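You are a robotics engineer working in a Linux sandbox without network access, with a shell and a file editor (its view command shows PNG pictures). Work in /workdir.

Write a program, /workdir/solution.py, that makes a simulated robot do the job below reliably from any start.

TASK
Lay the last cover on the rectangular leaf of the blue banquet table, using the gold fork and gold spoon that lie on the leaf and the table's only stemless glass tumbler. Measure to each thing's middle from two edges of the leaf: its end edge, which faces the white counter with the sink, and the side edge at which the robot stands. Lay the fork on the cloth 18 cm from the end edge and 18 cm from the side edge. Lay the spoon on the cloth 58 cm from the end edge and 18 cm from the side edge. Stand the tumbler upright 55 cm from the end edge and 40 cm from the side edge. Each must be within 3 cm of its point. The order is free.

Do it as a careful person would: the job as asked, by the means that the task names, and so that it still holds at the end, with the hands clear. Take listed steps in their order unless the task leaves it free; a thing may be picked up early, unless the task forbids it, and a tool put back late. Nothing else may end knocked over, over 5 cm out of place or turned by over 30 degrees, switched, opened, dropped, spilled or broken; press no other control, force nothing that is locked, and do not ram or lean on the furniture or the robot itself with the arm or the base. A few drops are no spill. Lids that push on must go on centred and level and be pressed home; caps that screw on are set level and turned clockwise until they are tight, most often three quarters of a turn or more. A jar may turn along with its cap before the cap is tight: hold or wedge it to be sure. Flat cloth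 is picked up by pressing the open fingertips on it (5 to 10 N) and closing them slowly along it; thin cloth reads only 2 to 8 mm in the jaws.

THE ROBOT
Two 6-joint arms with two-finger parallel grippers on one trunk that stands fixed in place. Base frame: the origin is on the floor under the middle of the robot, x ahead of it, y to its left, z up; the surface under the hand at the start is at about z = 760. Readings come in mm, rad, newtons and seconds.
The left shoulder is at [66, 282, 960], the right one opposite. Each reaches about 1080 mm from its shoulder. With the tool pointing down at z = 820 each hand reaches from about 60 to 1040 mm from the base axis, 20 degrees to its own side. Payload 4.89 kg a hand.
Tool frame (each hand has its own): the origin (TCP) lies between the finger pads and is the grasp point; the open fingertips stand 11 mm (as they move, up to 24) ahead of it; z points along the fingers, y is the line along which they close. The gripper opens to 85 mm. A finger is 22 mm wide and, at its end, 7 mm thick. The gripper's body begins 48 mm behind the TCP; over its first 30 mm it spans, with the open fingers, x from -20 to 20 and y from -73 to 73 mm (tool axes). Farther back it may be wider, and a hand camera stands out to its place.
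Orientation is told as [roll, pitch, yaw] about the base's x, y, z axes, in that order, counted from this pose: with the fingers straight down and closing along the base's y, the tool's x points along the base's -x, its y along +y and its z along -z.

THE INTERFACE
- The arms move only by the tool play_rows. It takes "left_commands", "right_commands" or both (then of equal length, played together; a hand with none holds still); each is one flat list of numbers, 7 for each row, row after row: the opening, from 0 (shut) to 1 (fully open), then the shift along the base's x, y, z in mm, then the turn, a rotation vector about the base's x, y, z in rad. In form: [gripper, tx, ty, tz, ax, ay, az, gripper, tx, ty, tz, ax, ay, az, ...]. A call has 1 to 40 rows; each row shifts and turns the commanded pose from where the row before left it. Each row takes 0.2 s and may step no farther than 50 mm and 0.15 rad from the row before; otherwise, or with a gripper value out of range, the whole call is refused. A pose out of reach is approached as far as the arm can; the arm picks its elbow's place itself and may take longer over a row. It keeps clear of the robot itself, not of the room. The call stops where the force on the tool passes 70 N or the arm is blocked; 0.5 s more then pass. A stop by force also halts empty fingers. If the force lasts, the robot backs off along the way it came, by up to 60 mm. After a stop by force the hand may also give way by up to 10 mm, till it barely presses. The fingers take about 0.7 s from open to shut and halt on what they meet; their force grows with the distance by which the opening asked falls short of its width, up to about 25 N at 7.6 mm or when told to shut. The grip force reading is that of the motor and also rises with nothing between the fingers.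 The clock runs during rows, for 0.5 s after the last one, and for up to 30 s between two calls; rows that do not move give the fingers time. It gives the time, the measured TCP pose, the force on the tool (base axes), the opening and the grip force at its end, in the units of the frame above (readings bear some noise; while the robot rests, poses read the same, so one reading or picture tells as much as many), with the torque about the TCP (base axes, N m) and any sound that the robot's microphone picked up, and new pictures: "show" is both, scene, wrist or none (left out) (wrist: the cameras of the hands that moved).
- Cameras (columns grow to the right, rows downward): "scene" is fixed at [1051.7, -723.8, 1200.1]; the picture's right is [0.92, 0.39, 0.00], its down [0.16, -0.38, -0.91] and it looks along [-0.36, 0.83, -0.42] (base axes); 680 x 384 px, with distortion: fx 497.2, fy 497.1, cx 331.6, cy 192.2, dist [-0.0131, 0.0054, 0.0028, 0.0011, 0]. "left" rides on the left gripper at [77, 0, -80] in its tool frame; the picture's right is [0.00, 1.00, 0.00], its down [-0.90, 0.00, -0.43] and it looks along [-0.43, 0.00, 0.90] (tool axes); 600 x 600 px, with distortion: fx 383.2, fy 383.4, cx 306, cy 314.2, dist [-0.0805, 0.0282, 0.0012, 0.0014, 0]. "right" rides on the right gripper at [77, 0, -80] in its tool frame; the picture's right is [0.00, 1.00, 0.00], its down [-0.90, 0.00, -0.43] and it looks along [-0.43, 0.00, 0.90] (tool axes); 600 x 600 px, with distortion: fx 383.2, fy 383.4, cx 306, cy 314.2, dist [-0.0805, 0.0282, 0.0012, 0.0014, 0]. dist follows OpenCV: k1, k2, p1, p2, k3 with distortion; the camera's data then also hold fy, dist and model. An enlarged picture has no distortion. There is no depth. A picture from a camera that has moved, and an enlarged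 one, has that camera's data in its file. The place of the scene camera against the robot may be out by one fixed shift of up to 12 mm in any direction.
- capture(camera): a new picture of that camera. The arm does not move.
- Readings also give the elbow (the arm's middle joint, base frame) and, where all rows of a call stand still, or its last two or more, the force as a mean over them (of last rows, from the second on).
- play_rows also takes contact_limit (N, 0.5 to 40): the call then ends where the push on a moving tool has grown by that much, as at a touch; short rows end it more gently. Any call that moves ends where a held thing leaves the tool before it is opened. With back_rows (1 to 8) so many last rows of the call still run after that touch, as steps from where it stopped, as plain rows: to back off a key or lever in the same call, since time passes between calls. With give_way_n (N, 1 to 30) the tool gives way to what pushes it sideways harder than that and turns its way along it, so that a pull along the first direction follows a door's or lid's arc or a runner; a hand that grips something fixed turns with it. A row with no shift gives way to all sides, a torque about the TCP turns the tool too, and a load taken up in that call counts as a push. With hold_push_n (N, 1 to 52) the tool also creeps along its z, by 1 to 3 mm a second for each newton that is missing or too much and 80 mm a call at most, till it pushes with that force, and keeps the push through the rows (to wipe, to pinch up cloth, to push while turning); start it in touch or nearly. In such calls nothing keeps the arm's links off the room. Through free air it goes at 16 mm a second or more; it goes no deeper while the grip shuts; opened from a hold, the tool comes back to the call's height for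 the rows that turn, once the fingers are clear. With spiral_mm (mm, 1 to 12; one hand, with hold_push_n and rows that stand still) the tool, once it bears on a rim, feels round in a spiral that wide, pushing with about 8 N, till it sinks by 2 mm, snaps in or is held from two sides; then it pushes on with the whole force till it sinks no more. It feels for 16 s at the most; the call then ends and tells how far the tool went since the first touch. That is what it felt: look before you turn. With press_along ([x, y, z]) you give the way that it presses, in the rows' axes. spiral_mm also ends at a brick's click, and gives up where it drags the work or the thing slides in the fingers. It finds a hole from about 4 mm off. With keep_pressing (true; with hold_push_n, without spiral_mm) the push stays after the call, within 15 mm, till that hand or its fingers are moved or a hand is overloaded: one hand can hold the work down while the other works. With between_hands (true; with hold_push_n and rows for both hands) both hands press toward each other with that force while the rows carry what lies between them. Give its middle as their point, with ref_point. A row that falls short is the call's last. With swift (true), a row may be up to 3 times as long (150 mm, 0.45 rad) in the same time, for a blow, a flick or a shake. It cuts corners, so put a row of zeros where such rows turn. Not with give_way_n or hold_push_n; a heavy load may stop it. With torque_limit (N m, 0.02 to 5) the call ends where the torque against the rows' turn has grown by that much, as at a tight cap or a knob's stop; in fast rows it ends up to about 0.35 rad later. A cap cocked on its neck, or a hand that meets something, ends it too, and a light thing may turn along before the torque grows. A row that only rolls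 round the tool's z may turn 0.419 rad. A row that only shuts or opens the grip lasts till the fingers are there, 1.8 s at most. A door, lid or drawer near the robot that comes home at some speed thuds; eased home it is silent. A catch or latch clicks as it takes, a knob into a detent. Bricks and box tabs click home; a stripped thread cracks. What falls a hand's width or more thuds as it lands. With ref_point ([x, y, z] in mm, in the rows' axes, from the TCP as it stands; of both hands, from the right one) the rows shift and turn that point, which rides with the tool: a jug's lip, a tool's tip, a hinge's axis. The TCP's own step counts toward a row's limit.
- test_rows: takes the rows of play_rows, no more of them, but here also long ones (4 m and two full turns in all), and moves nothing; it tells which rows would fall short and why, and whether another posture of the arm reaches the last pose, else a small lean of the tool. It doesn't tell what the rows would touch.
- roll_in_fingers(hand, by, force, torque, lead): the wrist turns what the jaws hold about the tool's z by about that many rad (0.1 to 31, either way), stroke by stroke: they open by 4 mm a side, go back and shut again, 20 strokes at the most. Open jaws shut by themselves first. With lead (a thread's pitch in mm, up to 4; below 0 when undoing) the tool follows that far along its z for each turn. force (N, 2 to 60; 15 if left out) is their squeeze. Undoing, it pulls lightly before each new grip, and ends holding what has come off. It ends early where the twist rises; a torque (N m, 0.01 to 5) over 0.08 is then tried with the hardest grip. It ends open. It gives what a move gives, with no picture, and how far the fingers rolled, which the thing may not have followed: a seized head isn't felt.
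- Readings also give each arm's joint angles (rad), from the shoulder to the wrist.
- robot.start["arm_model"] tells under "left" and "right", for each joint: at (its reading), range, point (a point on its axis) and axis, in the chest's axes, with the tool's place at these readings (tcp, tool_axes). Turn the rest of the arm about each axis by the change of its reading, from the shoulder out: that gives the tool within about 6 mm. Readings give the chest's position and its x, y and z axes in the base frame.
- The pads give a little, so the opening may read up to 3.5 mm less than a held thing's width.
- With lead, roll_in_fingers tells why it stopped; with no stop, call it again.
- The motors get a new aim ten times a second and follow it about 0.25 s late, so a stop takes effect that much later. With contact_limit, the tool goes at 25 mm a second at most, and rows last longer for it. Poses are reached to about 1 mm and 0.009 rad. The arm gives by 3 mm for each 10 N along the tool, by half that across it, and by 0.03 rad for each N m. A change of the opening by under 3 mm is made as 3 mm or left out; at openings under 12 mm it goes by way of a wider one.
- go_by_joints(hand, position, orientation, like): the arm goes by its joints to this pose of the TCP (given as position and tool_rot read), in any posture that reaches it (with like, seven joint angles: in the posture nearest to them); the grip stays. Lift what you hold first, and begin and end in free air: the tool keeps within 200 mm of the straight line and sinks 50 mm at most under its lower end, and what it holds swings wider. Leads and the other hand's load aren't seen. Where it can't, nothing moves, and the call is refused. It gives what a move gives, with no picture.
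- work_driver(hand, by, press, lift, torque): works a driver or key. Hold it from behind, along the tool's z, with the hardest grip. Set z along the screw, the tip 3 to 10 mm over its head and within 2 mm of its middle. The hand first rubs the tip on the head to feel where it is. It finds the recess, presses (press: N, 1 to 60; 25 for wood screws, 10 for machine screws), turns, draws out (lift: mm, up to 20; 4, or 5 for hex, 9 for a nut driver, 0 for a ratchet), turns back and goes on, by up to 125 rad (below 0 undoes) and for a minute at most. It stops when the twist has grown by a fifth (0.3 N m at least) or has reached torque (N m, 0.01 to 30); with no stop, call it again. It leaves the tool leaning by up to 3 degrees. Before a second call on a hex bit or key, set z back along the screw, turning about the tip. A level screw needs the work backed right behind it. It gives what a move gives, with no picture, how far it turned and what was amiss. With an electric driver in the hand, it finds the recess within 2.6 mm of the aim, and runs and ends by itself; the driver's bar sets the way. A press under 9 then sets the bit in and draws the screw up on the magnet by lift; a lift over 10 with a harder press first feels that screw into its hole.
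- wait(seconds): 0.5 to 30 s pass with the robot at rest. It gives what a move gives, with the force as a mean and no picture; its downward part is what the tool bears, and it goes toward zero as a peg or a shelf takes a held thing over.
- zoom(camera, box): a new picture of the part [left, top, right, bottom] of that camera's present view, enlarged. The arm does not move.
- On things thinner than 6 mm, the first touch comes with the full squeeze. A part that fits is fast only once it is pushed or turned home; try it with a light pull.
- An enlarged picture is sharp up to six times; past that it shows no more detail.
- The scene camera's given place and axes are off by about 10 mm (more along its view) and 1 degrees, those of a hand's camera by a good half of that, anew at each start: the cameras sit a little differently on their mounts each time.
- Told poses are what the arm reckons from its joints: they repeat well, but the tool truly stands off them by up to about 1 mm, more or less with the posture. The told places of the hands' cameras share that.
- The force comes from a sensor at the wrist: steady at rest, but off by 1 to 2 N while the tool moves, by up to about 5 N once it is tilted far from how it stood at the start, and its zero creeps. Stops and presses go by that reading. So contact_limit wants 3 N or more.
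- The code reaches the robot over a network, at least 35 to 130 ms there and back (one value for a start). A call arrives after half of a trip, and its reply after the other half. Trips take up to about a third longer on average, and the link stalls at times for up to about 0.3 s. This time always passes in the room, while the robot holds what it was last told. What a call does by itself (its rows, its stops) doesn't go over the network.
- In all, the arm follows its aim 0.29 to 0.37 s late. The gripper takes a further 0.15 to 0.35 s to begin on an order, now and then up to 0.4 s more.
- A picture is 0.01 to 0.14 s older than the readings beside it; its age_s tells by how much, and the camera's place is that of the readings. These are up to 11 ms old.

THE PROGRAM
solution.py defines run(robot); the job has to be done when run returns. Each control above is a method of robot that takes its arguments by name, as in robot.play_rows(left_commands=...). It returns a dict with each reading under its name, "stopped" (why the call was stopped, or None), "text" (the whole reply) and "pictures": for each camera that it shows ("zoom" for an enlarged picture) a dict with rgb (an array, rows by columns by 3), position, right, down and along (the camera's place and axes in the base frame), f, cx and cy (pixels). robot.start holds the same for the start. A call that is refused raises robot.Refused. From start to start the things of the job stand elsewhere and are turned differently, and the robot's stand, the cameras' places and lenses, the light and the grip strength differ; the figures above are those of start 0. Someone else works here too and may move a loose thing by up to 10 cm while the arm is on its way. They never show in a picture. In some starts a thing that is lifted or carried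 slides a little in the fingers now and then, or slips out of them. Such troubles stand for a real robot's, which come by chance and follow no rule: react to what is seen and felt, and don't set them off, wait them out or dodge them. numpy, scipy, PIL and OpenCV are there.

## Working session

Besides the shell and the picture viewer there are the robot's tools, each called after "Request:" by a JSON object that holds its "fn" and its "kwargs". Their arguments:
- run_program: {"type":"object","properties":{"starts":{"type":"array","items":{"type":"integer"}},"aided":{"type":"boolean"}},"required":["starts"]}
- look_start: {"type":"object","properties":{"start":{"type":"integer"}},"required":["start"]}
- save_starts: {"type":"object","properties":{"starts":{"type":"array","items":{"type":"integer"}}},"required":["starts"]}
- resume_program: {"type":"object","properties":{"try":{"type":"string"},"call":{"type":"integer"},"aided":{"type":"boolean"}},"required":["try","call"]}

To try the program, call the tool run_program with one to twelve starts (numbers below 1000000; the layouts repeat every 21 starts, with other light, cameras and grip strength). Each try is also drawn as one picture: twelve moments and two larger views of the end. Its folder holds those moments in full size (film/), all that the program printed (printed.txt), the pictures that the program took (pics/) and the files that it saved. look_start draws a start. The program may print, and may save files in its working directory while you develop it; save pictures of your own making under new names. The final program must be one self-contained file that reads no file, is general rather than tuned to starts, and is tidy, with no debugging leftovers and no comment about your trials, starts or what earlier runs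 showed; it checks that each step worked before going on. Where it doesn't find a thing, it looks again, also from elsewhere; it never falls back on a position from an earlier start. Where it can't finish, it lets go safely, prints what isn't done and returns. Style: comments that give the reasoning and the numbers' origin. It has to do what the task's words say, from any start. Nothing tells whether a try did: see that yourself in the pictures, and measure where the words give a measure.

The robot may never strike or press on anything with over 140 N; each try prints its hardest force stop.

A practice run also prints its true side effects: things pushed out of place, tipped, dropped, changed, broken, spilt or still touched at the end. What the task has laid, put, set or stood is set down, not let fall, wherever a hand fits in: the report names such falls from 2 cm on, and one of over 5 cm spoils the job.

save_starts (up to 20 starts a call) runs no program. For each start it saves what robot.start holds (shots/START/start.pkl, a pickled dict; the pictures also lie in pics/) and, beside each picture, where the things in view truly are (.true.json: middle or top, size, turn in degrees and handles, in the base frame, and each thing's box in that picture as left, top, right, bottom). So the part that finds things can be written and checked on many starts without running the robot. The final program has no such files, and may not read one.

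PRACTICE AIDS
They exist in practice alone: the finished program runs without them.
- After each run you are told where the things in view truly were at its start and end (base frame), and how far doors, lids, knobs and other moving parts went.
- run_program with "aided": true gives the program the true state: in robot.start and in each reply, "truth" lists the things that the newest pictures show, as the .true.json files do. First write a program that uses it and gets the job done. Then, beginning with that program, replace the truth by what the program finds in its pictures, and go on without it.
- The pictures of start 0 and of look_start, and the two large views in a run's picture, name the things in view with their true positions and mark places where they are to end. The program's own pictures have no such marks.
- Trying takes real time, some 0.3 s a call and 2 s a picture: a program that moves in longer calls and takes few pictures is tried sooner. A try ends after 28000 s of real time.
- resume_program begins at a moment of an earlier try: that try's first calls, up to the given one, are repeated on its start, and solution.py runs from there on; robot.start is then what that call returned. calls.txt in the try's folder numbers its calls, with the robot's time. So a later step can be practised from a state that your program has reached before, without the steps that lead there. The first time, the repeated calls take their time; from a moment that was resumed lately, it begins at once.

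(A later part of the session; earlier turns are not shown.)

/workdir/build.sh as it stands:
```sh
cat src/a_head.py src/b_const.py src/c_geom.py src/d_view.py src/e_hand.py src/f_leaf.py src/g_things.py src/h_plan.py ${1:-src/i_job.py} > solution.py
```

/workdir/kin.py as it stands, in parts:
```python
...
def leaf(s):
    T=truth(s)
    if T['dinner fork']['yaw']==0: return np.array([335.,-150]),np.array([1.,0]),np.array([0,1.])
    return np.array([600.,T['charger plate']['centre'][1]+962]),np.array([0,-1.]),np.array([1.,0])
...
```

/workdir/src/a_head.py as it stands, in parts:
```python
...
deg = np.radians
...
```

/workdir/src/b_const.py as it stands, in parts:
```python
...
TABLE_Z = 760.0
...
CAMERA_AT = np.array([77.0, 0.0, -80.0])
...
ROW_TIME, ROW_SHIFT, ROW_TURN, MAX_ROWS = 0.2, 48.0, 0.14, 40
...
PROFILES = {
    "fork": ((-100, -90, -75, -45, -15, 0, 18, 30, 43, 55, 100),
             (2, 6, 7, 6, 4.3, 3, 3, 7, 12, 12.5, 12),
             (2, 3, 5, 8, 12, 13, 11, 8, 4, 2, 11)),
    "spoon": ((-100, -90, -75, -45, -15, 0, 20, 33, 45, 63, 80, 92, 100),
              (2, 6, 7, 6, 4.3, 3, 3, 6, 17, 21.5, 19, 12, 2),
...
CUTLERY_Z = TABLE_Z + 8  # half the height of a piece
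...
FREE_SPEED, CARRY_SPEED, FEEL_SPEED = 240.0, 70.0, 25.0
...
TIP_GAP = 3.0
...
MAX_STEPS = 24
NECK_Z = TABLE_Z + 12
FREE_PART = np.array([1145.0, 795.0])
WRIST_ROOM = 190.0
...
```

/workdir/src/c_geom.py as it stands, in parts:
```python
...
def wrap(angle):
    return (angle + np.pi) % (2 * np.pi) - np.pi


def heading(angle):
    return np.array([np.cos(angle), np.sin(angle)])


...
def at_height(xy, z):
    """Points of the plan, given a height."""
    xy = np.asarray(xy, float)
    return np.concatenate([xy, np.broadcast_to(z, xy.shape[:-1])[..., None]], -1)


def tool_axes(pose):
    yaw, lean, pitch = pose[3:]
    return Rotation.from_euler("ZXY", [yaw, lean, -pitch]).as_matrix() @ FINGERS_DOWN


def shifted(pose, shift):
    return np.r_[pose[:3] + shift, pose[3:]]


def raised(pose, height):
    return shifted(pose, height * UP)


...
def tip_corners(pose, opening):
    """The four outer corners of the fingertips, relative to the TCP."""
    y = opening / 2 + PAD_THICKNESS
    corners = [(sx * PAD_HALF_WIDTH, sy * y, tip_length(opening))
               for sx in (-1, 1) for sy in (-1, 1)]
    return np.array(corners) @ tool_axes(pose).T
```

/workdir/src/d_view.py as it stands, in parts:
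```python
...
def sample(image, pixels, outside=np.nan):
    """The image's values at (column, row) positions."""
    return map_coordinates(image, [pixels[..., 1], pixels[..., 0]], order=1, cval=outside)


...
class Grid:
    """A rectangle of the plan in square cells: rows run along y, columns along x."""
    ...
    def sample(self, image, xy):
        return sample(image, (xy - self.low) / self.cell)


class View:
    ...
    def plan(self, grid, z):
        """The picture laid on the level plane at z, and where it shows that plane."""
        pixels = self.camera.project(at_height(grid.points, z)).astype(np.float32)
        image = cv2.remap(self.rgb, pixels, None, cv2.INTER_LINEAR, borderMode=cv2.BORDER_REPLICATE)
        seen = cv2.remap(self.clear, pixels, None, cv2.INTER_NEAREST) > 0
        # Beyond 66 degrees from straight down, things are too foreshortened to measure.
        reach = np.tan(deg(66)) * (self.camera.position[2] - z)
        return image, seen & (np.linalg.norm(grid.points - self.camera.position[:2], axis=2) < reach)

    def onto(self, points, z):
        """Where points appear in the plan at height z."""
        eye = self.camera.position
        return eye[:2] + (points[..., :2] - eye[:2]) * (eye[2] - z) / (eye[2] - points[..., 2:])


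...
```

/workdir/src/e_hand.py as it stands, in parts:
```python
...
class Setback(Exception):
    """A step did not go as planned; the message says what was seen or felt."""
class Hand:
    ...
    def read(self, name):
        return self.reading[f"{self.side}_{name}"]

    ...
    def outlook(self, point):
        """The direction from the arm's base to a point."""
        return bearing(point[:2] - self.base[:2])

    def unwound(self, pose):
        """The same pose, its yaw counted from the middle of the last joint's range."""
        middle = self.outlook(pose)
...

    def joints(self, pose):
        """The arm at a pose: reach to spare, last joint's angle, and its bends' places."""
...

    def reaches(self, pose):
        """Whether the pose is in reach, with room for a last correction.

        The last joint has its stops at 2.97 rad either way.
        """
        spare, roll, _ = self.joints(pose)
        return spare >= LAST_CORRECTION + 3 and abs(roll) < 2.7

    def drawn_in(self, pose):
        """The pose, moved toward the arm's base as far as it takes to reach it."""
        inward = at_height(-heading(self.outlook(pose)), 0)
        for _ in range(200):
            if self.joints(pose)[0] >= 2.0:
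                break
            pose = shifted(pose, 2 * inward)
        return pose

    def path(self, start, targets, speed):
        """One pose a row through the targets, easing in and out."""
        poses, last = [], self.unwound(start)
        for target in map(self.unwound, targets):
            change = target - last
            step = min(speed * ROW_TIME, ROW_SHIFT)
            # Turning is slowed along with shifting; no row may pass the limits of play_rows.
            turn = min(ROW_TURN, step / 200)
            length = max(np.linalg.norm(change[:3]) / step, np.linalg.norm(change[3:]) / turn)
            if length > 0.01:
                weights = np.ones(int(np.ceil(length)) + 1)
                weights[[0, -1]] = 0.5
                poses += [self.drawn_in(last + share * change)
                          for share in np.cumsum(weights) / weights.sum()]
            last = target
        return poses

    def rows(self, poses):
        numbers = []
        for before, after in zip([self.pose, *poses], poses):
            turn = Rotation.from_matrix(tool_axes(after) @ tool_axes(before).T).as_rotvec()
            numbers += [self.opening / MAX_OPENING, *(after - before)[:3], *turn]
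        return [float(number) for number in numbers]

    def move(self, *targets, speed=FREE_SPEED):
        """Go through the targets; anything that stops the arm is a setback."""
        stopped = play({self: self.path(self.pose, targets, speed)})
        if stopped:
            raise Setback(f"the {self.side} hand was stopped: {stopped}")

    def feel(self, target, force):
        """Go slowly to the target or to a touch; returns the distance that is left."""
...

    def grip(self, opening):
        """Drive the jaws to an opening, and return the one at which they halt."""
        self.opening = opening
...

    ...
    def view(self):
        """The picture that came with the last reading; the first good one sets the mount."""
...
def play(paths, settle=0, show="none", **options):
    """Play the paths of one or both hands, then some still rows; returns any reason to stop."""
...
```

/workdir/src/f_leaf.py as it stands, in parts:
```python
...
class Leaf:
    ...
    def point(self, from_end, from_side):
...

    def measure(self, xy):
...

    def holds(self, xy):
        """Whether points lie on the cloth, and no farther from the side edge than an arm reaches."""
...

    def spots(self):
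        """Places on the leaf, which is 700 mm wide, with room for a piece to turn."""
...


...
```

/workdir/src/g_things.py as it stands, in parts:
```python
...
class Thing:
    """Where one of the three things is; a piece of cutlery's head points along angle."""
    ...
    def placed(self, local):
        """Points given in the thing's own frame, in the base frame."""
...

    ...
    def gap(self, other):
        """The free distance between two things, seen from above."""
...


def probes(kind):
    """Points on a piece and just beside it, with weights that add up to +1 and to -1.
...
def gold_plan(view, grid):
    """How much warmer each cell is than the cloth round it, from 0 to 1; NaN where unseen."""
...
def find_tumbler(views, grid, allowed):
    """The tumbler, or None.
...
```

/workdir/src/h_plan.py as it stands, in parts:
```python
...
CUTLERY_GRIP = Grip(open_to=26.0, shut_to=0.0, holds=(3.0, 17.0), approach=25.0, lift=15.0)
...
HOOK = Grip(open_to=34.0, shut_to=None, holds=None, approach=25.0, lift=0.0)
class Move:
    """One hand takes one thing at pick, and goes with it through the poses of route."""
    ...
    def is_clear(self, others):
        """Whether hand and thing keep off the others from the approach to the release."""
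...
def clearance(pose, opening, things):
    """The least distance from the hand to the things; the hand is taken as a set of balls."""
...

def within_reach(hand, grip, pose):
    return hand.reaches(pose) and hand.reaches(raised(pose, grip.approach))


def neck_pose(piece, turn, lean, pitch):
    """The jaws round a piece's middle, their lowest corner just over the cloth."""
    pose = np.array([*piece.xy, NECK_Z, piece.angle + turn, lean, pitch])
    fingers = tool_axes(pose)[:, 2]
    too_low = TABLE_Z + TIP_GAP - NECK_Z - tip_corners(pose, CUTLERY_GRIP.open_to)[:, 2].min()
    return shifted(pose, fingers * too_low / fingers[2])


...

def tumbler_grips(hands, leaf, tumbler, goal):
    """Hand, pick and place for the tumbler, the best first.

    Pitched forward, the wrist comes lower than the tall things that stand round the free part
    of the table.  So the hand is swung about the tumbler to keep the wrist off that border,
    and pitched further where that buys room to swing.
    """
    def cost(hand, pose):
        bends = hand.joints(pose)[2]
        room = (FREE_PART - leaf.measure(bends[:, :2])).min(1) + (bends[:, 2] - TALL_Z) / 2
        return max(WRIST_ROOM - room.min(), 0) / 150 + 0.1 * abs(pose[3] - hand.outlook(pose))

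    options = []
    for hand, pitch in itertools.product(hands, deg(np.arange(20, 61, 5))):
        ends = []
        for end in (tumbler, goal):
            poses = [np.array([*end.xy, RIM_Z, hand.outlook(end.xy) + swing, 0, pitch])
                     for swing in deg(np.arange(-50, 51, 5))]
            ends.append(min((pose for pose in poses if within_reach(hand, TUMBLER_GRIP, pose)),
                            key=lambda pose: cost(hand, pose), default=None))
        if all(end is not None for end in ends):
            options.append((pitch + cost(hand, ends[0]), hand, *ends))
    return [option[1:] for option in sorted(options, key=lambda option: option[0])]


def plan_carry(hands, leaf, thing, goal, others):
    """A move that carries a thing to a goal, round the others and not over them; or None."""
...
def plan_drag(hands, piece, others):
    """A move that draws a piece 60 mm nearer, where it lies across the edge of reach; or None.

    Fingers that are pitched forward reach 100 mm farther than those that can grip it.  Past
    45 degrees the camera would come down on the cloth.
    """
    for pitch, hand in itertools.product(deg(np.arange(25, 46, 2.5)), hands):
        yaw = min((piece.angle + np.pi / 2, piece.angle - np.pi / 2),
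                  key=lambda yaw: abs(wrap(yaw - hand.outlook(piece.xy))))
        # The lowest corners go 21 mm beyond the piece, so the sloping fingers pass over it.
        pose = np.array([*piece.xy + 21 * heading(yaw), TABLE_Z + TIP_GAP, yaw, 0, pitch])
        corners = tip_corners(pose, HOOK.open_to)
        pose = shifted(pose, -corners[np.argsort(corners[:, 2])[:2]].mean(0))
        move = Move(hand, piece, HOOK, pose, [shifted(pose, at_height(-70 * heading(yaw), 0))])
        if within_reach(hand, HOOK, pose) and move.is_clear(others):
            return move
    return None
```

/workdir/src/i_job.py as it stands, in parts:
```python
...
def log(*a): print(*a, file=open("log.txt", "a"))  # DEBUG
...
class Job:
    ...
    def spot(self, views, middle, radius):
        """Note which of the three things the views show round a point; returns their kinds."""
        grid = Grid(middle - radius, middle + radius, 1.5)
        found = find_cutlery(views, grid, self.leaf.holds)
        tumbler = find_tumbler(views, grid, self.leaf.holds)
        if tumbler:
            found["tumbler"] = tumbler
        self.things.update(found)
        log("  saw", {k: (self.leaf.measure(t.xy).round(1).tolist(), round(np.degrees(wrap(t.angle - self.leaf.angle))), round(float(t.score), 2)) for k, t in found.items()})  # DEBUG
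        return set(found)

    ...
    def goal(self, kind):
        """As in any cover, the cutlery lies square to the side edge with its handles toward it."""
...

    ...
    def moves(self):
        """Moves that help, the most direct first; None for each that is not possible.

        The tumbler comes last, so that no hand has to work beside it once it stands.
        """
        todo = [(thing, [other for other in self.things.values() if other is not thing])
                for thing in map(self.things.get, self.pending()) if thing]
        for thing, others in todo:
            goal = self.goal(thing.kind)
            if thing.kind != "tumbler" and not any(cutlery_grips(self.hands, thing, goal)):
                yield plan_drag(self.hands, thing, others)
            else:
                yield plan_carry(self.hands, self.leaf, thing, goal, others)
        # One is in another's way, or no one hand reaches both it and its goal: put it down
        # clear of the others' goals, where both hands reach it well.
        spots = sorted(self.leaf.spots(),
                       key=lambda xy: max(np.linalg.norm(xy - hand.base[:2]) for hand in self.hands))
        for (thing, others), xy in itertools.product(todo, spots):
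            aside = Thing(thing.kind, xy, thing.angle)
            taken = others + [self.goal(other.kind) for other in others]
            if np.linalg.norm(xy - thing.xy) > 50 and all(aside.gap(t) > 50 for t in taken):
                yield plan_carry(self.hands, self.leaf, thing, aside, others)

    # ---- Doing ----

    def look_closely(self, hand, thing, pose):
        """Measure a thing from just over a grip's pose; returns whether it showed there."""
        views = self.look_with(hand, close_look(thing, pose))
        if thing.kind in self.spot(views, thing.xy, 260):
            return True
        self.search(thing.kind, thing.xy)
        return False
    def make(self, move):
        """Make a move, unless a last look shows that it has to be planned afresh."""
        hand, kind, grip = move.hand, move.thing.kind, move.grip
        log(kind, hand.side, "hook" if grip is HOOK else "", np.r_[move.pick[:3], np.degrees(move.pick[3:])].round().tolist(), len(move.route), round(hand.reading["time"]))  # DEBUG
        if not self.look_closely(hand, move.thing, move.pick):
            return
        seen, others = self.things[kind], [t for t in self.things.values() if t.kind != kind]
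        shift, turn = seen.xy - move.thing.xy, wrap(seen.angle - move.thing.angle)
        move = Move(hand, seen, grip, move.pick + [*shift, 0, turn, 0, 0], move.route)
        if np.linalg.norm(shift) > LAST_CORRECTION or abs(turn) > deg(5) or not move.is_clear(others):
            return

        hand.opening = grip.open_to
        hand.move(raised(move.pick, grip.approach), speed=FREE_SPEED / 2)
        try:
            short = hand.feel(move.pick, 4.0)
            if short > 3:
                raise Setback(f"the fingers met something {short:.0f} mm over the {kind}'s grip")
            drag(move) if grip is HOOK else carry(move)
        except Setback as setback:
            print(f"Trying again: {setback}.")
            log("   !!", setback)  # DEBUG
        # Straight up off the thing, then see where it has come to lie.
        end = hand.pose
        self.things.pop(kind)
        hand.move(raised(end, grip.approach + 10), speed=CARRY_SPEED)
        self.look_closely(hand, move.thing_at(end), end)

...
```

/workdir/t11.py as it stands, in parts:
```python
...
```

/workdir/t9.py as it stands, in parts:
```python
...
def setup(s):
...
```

```bash
cd /workdir && python - <<'EOF'
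p='src/e_hand.py';s=open(p).read()
a=s.index('    def path(self');b=s.index('    def rows(self')
s=s[:a]+'''    def path(self, start, targets, speed):
        """One pose a row through the targets, easing in and out."""
        step = speed * ROW_TIME
        turn = min(step / 200, ROW_TURN)  # turning is slowed along with shifting
        poses, last = [], self.unwound(start)
        for target in map(self.unwound, targets):
            # Where the straight line leaves the arm's reach, the way follows its border.
            way = np.array([self.drawn_in(pose) for pose in np.linspace(last, target, 12)])
            change = np.diff(way, axis=0)
            rows = np.r_[0, np.cumsum(np.maximum(np.linalg.norm(change[:, :3], axis=1) / step,
                                                 np.linalg.norm(change[:, 3:], axis=1) / turn))]
            if rows[-1] > 0.01:
                count = int(np.ceil(rows[-1]))
                marks = np.r_[np.arange(0.5, count), count] * rows[-1] / count
                poses += list(np.array([np.interp(marks, rows, column) for column in way.T]).T)
            last = target
        return poses

'''+s[b:]
a=s.index('    def reaches(self');b=s.index('    def drawn_in')
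s=s[:a]+'''    def reaches(self, pose):
        """Whether the pose is in reach, with room for a last correction.

        The last joint has its stops at 2.97 rad either way.
        """
        spare, roll, _ = self.joints(pose)
        return spare >= 6.0 and abs(roll) < 2.7

'''+s[b:]
a=s.index('    def drawn_in');b=s.index('    def path(self')
s=s[:a]+'''    def drawn_in(self, pose):
        """The pose, moved toward the arm's base as far as it takes to reach it."""
        for _ in range(5):
            short = 2.0 - self.joints(pose)[0]
            if short < 0.1:
                break
            pose = shifted(pose, at_height(-short * heading(self.outlook(pose)), 0))
        return pose

'''+s[b:]
s=s.replace('''    def move(self, *targets, speed=FREE_SPEED):
        """Go through the targets; anything that stops the arm is a setback."""
        stopped = play({self: self.path(self.pose, targets, speed)})
''','''    def move(self, *targets, speed=FREE_SPEED, **options):
        """Go through the targets; anything that stops the arm is a setback."""
        stopped = play({self: self.path(self.pose, targets, speed)}, **options)
''')
open(p,'w').write(s)

p='src/d_view.py';s=open(p).read()
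s=s.replace('Beyond 66 degrees','Beyond 70 degrees').replace('np.tan(deg(66))','np.tan(deg(70))')
open(p,'w').write(s)

p='src/g_things.py';s=open(p).read()
s+='''

def still_there(view, thing):
    """Whether a view from just over a thing, which hides part of it, shows it in its place."""
    grid = Grid(thing.xy - 130, thing.xy + 130, 1.0)
    if thing.kind == "tumbler":
        seen = find_tumbler([view], grid, lambda xy: 1.0)
        log("     last look", seen and ((seen.xy - thing.xy).round(1), round(seen.score, 2)))  # DEBUG
        return seen is not None and np.linalg.norm(seen.xy - thing.xy) < 6
    points, weights = probes(thing.kind)
    gold = grid.sample(gold_plan(view, grid), view.onto(thing.placed(points), CUTLERY_Z))
    on, beside = (gold[part & np.isfinite(gold)] for part in (weights > 0, weights < 0))
    log("     last look", on.size, round(on.mean() - beside.mean(), 2))  # DEBUG
    return on.size > 0 and on.mean() - beside.mean() > 0.45
'''
open(p,'w').write(s)

p='src/h_plan.py';s=open(p).read()
s=s.replace('''def within_reach(hand, grip, pose):
    return hand.reaches(pose) and hand.reaches(raised(pose, grip.approach))
''','''def within_reach(hand, grip, pose):
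    return hand.reaches(pose) and hand.reaches(raised(pose, grip.approach))


def last_look(grip, pose):
    """The pose from which the hand feels its way down: its camera is still 60 mm over the grip."""
    return raised(pose, max(grip.approach, 60 - (tool_axes(pose) @ CAMERA_AT)[2]))
''')
a=s.index('def neck_pose');b=s.index('def tumbler_grips')
s=s[:a]+'''def neck_pose(piece, along, turn, lean, pitch):
    """The jaws round a piece, so far from its middle, their lowest corner just over the cloth."""
    places, _, heights = PROFILES[piece.kind]
    neck = piece.placed(np.array([[along, 0, np.interp(along, places, heights) - 2]]))[0]
    pose = np.r_[neck, piece.angle + turn, lean, pitch]
    fingers = tool_axes(pose)[:, 2]
    too_low = TABLE_Z + TIP_GAP - neck[2] - tip_corners(pose, CUTLERY_GRIP.open_to)[:, 2].min()
    return shifted(pose, fingers * too_low / fingers[2])


def cutlery_grips(hands, piece, goal):
    """Hand, pick and place for a piece, the most upright first.

    Tilting the fingers outward adds reach.  Both ends get the same tilt, so the piece stays
    level.  A lean lifts one fingertip, which past 12 degrees has little pad under the neck.
    Grips off the middle are for a piece that lies tight beside the other; it is lower there,
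    so they have no lean.
    """
    def cost(option):
        hand, along, turn, lean, pitch = option
        far = max(np.linalg.norm(end.xy - hand.base[:2]) for end in (piece, goal))
        return abs(along) / 30 + 2 * abs(lean) + abs(pitch) + turn / 20 + far / 2000

    options = [(hand, along, turn, lean, pitch) for hand, along, turn, lean, pitch in itertools.product(
        hands, (0, -25, -50), (0, np.pi), deg(np.arange(-12, 13, 3)), deg(np.arange(-30, 31, 5)))
        if along == 0 or lean == 0]
    for hand, *shape in sorted(options, key=cost):
        pick = neck_pose(piece, *shape)
        if within_reach(hand, CUTLERY_GRIP, pick):
            place = neck_pose(goal, *shape)
            if within_reach(hand, CUTLERY_GRIP, place):
                yield hand, pick, place


'''+s[b:]
open(p,'w').write(s)

p='src/i_job.py';s=open(p).read()
s=s.replace('''        self.things.update(found)
''','''        # Nothing is moved by much more than 100 mm, so a find farther off is something else.
        found = {kind: thing for kind, thing in found.items()
                 if np.linalg.norm(self.things.get(kind, thing).xy - thing.xy) < 160}
        self.things.update(found)
''')
s=s.replace('''        hand.move(raised(move.pick, grip.approach), speed=FREE_SPEED / 2)
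        try:
            short = hand.feel(move.pick, 4.0)
''','''        hand.move(last_look(grip, move.pick), speed=FREE_SPEED / 2, settle=1, show="wrist")
        try:
            if not still_there(hand.view(), seen):
                raise Setback(f"the {kind} no longer shows under the fingers")
            short = hand.feel(move.pick, 4.0)
''')
a=s.index("        # One is in another's way");b=s.index("    # ---- Doing ----")
s=s[:a]+'''        # One is in another's way, or no one hand reaches both it and its goal: put it aside.
        for thing, others in todo:
            if self.room_aside(thing, others) < 0:
                places = [Thing(thing.kind, xy, thing.angle) for xy in self.leaf.spots()]
                for aside in sorted(places, key=lambda place: -self.room_aside(place, others))[:8]:
                    if self.room_aside(aside, others) > 10:
                        yield plan_carry(self.hands, self.leaf, thing, aside, others)

    def room_aside(self, thing, others):
        """By how much a thing is clear of the others and their goals, and handy for both arms."""
        taken = others + [self.goal(other.kind) for other in others]
        return min(*(thing.gap(other) - 40 for other in taken),
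                   *(900 - np.linalg.norm(thing.xy - hand.base[:2]) for hand in self.hands))

'''+s[b:]
open(p,'w').write(s)
p='src/b_const.py';s=open(p).read()
s=s.replace("NECK_Z = TABLE_Z + 12\n","")
open(p,'w').write(s)
EOF
sh build.sh; python t9.py; python t11.py
```

```text
0 0.2s fl1 y-90>0 l9 p15 c438 | sr1 y-90>0 l0 p0 c225 | tr1 y8>20 l0 p25 c110
1 0.2s flH1 y0>0 l0 p40 c391 | fl1 y-90>0 l12 p0 c431 | sr1 y-90>0 l0 p0 c225 | tr1 y10>22 l0 p30 c118
2 0.3s sl1 y-90>0 l0 p0 c233 | flH1 y0>0 l0 p38 c376 | fl1 y-90>0 l3 p15 c447 | tr1 y-10>20 l0 p25 c134
3 0.3s fl1 y-90>0 l12 p30 c468 | sr1 y-90>0 l0 p0 c224 | tr1 y-56>20 l0 p25 c144
4 0.2s fl2 y-90>0 l0 p0 c234 | sl1 y-90>0 l0 p0 c233 | tr1 y-53>25 l0 p35 c107
5 0.2s fl1 y-90>0 l0 p5 c407 | sr1 y-90>0 l0 p0 c225 | tr1 y-16>22 l0 p30 c92
6 0.2s fl1 y-90>0 l0 p0 c472 | sr1 y-90>0 l0 p0 c215 | tr1 y-18>25 l0 p35 c121
7 0.6s sl2 y0>90 l-6 p0 c243 | fr1 y0>90 l0 p0 c413 | tl1 y12>-12 l0 p45 c43
8 0.2s fl1 y-90>0 l12 p0 c409 | sr1 y-90>0 l0 p0 c221 | tr1 y-1>25 l0 p35 c134
9 0.1s fl1 y-90>0 l0 p0 c497 | sr1 y-90>0 l0 p0 c155 | tr1 y-27>22 l0 p30 c109
10 0.2s fl1 y-90>0 l0 p0 c377 | sr1 y-90>0 l0 p0 c227 | tr1 y-35>25 l0 p35 c116
11 0.2s fl1 y-90>0 l0 p0 c487 | sr1 y-90>0 l0 p0 c198 | tr1 y-52>25 l0 p35 c112
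12 0.3s fl1 y-90>0 l12 p25 c410 | sr1 y-90>0 l0 p0 c226 | tr1 y-11>22 l0 p30 c138
13 0.2s fl1 y0>90 l0 p0 c363 | sl1 y0>90 l-6 p0 c243 | tl1 y36>-12 l0 p40 c114
14 0.2s fl2 y-90>0 l0 p0 c214 | sr1 y-90>0 l0 p0 c225 | tr1 y-56>20 l0 p25 c151
15 0.1s fl1 y-90>0 l0 p0 c509 | sr1 y-90>0 l0 p0 c226 | tr1 y-4>22 l0 p30 c73
16 2.2s sl1 y-90>0 l0 p0 c233 | STUCK ['fork', 'tumbler']
17 0.2s fl1 y-90>0 l0 p0 c412 | sl1 y-90>0 l3 p10 c219 | tr1 y-54>25 l0 p35 c84
18 0.1s fl1 y-90>0 l3 p0 c455 | sr1 y-90>0 l0 p0 c226 | tr1 y-5>22 l0 p30 c103
19 0.2s fl1 y-90>0 l0 p0 c469 | sr1 y-90>0 l0 p0 c224 | tr1 y-43>20 l0 p25 c112
20 0.1s fl1 y-90>0 l0 p0 c332 | sl1 y-90>0 l0 p0 c233 | tr1 y-15>25 l0 p45 c94
0 fork [460. 432.] 24 1.3s sr1 y-90>0 l0 p0 c225 | tr2 y8>40 l0 p20 c120 | STUCK ['fork', 'tumbler']
1 fork [224. 527.] 8 0.4s sr1 y-90>0 l0 p0 c225 | tr1 y10>22 l0 p30 c118 | STUCK ['fork']
2 fork [455. 461.] 7 1.0s sl1 y-90>0 l0 p0 c233 | tr2 y-10>36 l0 p25 c134 | STUCK ['fork', 'tumbler']
7 fork [281. 101.] -26 0.2s fr2 y-26>90 l0 p0 c506 | sl1 y0>90 l-6 p0 c243 | tl1 y12>-12 l0 p45 c43
7 fork [439.  35.] 19 0.6s sl2 y0>90 l-6 p0 c243 | fr1 y19>90 l0 p0 c344 | tl1 y12>-12 l0 p45 c43
7 spoon [503. 130.] -24 0.2s fr2 y0>90 l0 p0 c413 | sl1 y-24>90 l-6 p0 c243 | tl1 y12>-12 l0 p45 c43
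7 spoon [491. 146.] 21 0.6s sl2 y21>90 l-6 p0 c243 | fr1 y0>90 l0 p0 c413 | tl1 y12>-12 l0 p45 c43
7 tumbler [852. 644.] 0 1.3s sl2 y0>90 l-6 p0 c243 | fr1 y0>90 l0 p0 c413 | STUCK ['tumbler']
14 spoon [329. 133.] 19 1.2s tr1 y-56>20 l0 p25 c151 | STUCK ['fork', 'spoon']
15 spoon [217.  61.] 4 2.4s tr1 y-4>22 l0 p30 c73 | STUCK ['fork', 'spoon']
16 fork [661. 430.] -16 0.6s frH1 y-16>-16 l0 p38 c134 | sl1 y-90>0 l0 p0 c233 | frH1 y-16>-16 l0 p25 c179 | fl2 y-106>0 l12 p20 c310 | tr1 y-5>22 l0 p35 c126
16 spoon [574. 310.] 6 2.3s sr1 y-84>0 l3 p0 c214 | STUCK ['fork', 'tumbler']
16 tumbler [811. 554.] 0 0.9s sl1 y-90>0 l0 p0 c233 | STUCK ['fork', 'tumbler']
16 tumbler [808. 401.] 0 2.0s sl1 y-90>0 l0 p0 c233 | STUCK ['fork', 'tumbler']
17 tumbler [1104.  293.] 0 0.2s fl1 y-90>0 l0 p0 c412 | sl1 y-90>0 l3 p10 c219 | tr1 y-58>25 l0 p35 c29
```

```bash
cd /workdir && for s in 114 115; do grep -B3 -A1 '!!' runs/011_start$s/log.txt; done; python - <<'EOF'
p='src/i_job.py';s=open(p).read()
a=s.index("        for thing, others in todo:\n            goal = self.goal");b=s.index("    # ---- Doing ----")
s=s[:a]+'''        for thing, others in todo:
            if self.one_hand_does(thing):
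                yield plan_carry(self.hands, self.leaf, thing, self.goal(thing.kind), others)
            else:
                yield plan_drag(self.hands, thing, others)
        # A thing that is in the way, or has to change hands, is first put where neither holds.
        for thing, others in todo:
            taken = others + [self.goal(other.kind) for other in others]

            def well_placed(place, room):
                return all(place.gap(other) > room for other in taken) and self.one_hand_does(place)

            if not well_placed(thing, 30):
                for xy in sorted(self.leaf.spots(), key=lambda xy: np.linalg.norm(xy - thing.xy)):
                    aside = Thing(thing.kind, xy, thing.angle)
                    if well_placed(aside, 40):
                        yield plan_carry(self.hands, self.leaf, thing, aside, others)

    def one_hand_does(self, thing):
        return thing.kind == "tumbler" or any(cutlery_grips(self.hands, thing, self.goal(thing.kind)))

'''+s[b:]
open(p,'w').write(s)
p='src/h_plan.py';s=open(p).read()
a=s.index('    for pitch, hand in itertools.product(deg(np.arange(25');
s=s[:a]+'''    for along, pitch, hand in itertools.product((0, -60), deg(np.arange(25, 46, 2.5)), hands):
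        yaw = min((piece.angle + np.pi / 2, piece.angle - np.pi / 2),
                  key=lambda yaw: abs(wrap(yaw - hand.outlook(piece.xy))))
        # The lowest corners go 21 mm beyond the piece, so the sloping fingers pass over it.
        xy = piece.xy + along * heading(piece.angle) + 21 * heading(yaw)
        pose = np.array([*xy, TABLE_Z + TIP_GAP, yaw, 0, pitch])
        corners = tip_corners(pose, HOOK.open_to)
        pose = shifted(pose, -corners[np.argsort(corners[:, 2])[:2]].mean(0))
        move = Move(hand, piece, HOOK, pose, [shifted(pose, at_height(-70 * heading(yaw), 0))])
        if hand.reaches(pose) and move.is_clear(others):
            return move
    return None
'''
open(p,'w').write(s)
EOF
sh build.sh; python t9.py | grep -E '^(1|2|3|16) '; python t11.py | grep -v 'c43$'
cat > t10.py <<'EOF'
from t9 import *
import itertools
for s,q,da in((14,(329,133),19),(15,(217,61),4)):
    st,J=setup(s);J.things['spoon']=S.Thing('spoon',J.leaf.point(*q),J.leaf.angle+S.deg(da));print(s,{k:J.leaf.measure(t.xy).round().tolist() for k,t in J.things.items()})
    for k in('fork','spoon'):
        f=J.things[k];o=[t for t in J.things.values() if t is not f];G=list(S.cutlery_grips(J.hands,f,J.goal(k)))
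        print(k,'gap',[round(f.gap(x)) for x in o],'goalgap',[round(J.goal(k).gap(x)) for x in o],'best clearance',max(S.clearance(p,26,o) for h,p,q in G))
EOF
python t10.py
```

```text
fork left  [835.0, 188.0, 787.0, 270.0, 0.0, 0.0] 1 17
  saw {'fork': ([330.0, 234.1], 0, 0.89)}
    on closing round 0.0 [0.1, 0.2, 0.5]
   !! the jaws read 0.0 mm on closing round the fork
  saw {'fork': ([369.0, 171.6], -5, 0.88)}
fork left  [783.0, 125.0, 787.0, 270.0, 0.0, 0.0] 1 17
  saw {'fork': ([440.5, 182.4], 0, 0.87)}
    on closing round 0.0 [0.4, -0.3, -0.2]
   !! the jaws read 0.0 mm on closing round the fork
  saw {}
1 0.3s flH1 y0>0 l0 p40 c391 | fl1 y-90>0 l12 p0 c431 | sr1 y-90>0 l0 p0 c225 | tr1 y10>22 l0 p30 c118
2 0.4s sl1 y-90>0 l0 p0 c233 | flH1 y0>0 l0 p38 c376 | fl1 y-90>0 l3 p15 c447 | tr1 y-10>20 l0 p25 c134
3 0.3s fl1 y-90>0 l12 p30 c468 | sr1 y-90>0 l0 p0 c224 | tr1 y-56>20 l0 p25 c144
16 1.4s sl1 y-90>0 l0 p0 c233 | fr1 y-90>-90 l6 p-30 c146 | fl1 y-90>0 l0 p0 c505 | tr1 y-5>22 l0 p35 c126
0 fork [460. 432.] 24 2.4s sr1 y-90>0 l0 p0 c225 | STUCK ['fork', 'tumbler']
1 fork [224. 527.] 8 2.5s sr1 y-90>0 l0 p0 c225 | tr1 y10>22 l0 p30 c118 | STUCK ['fork']
2 fork [455. 461.] 7 2.3s sl1 y-90>0 l0 p0 c233 | STUCK ['fork', 'tumbler']
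7 tumbler [852. 644.] 0 0.6s sl2 y0>90 l-6 p0 c243 | fr1 y0>90 l0 p0 c413 | STUCK ['tumbler']
16 fork [661. 430.] -16 0.6s frH1 y-16>-16 l0 p38 c134 | sl1 y-90>0 l0 p0 c233 | frH1 y-16>-16 l0 p25 c179 | fl2 y-106>0 l12 p20 c310 | tr1 y-5>22 l0 p35 c126
16 tumbler [811. 554.] 0 1.4s sl1 y-90>0 l0 p0 c233 | fr1 y-90>-90 l6 p-30 c146 | fl1 y-90>0 l0 p0 c505 | STUCK ['tumbler']
17 tumbler [1104.  293.] 0 0.2s fl1 y-90>0 l0 p0 c412 | sl1 y-90>0 l3 p10 c219 | tr1 y-58>25 l0 p35 c29
14 {'fork': [596.0, 106.0], 'spoon': [329.0, 133.0], 'tumbler': [989.0, 385.0]}
fork gap [85, 353] goalgap [46, 761] best clearance 165.94422907863017
spoon gap [85, 560] goalgap [-12, 366] best clearance 200.37251647719805
15 {'fork': [278.0, 100.0], 'spoon': [217.0, 61.0], 'tumbler': [855.0, 242.0]}
fork gap [7, 447] goalgap [15, 619] best clearance 9.136234078312544
spoon gap [7, 519] goalgap [188, 210] best clearance 22.024198548887362
```

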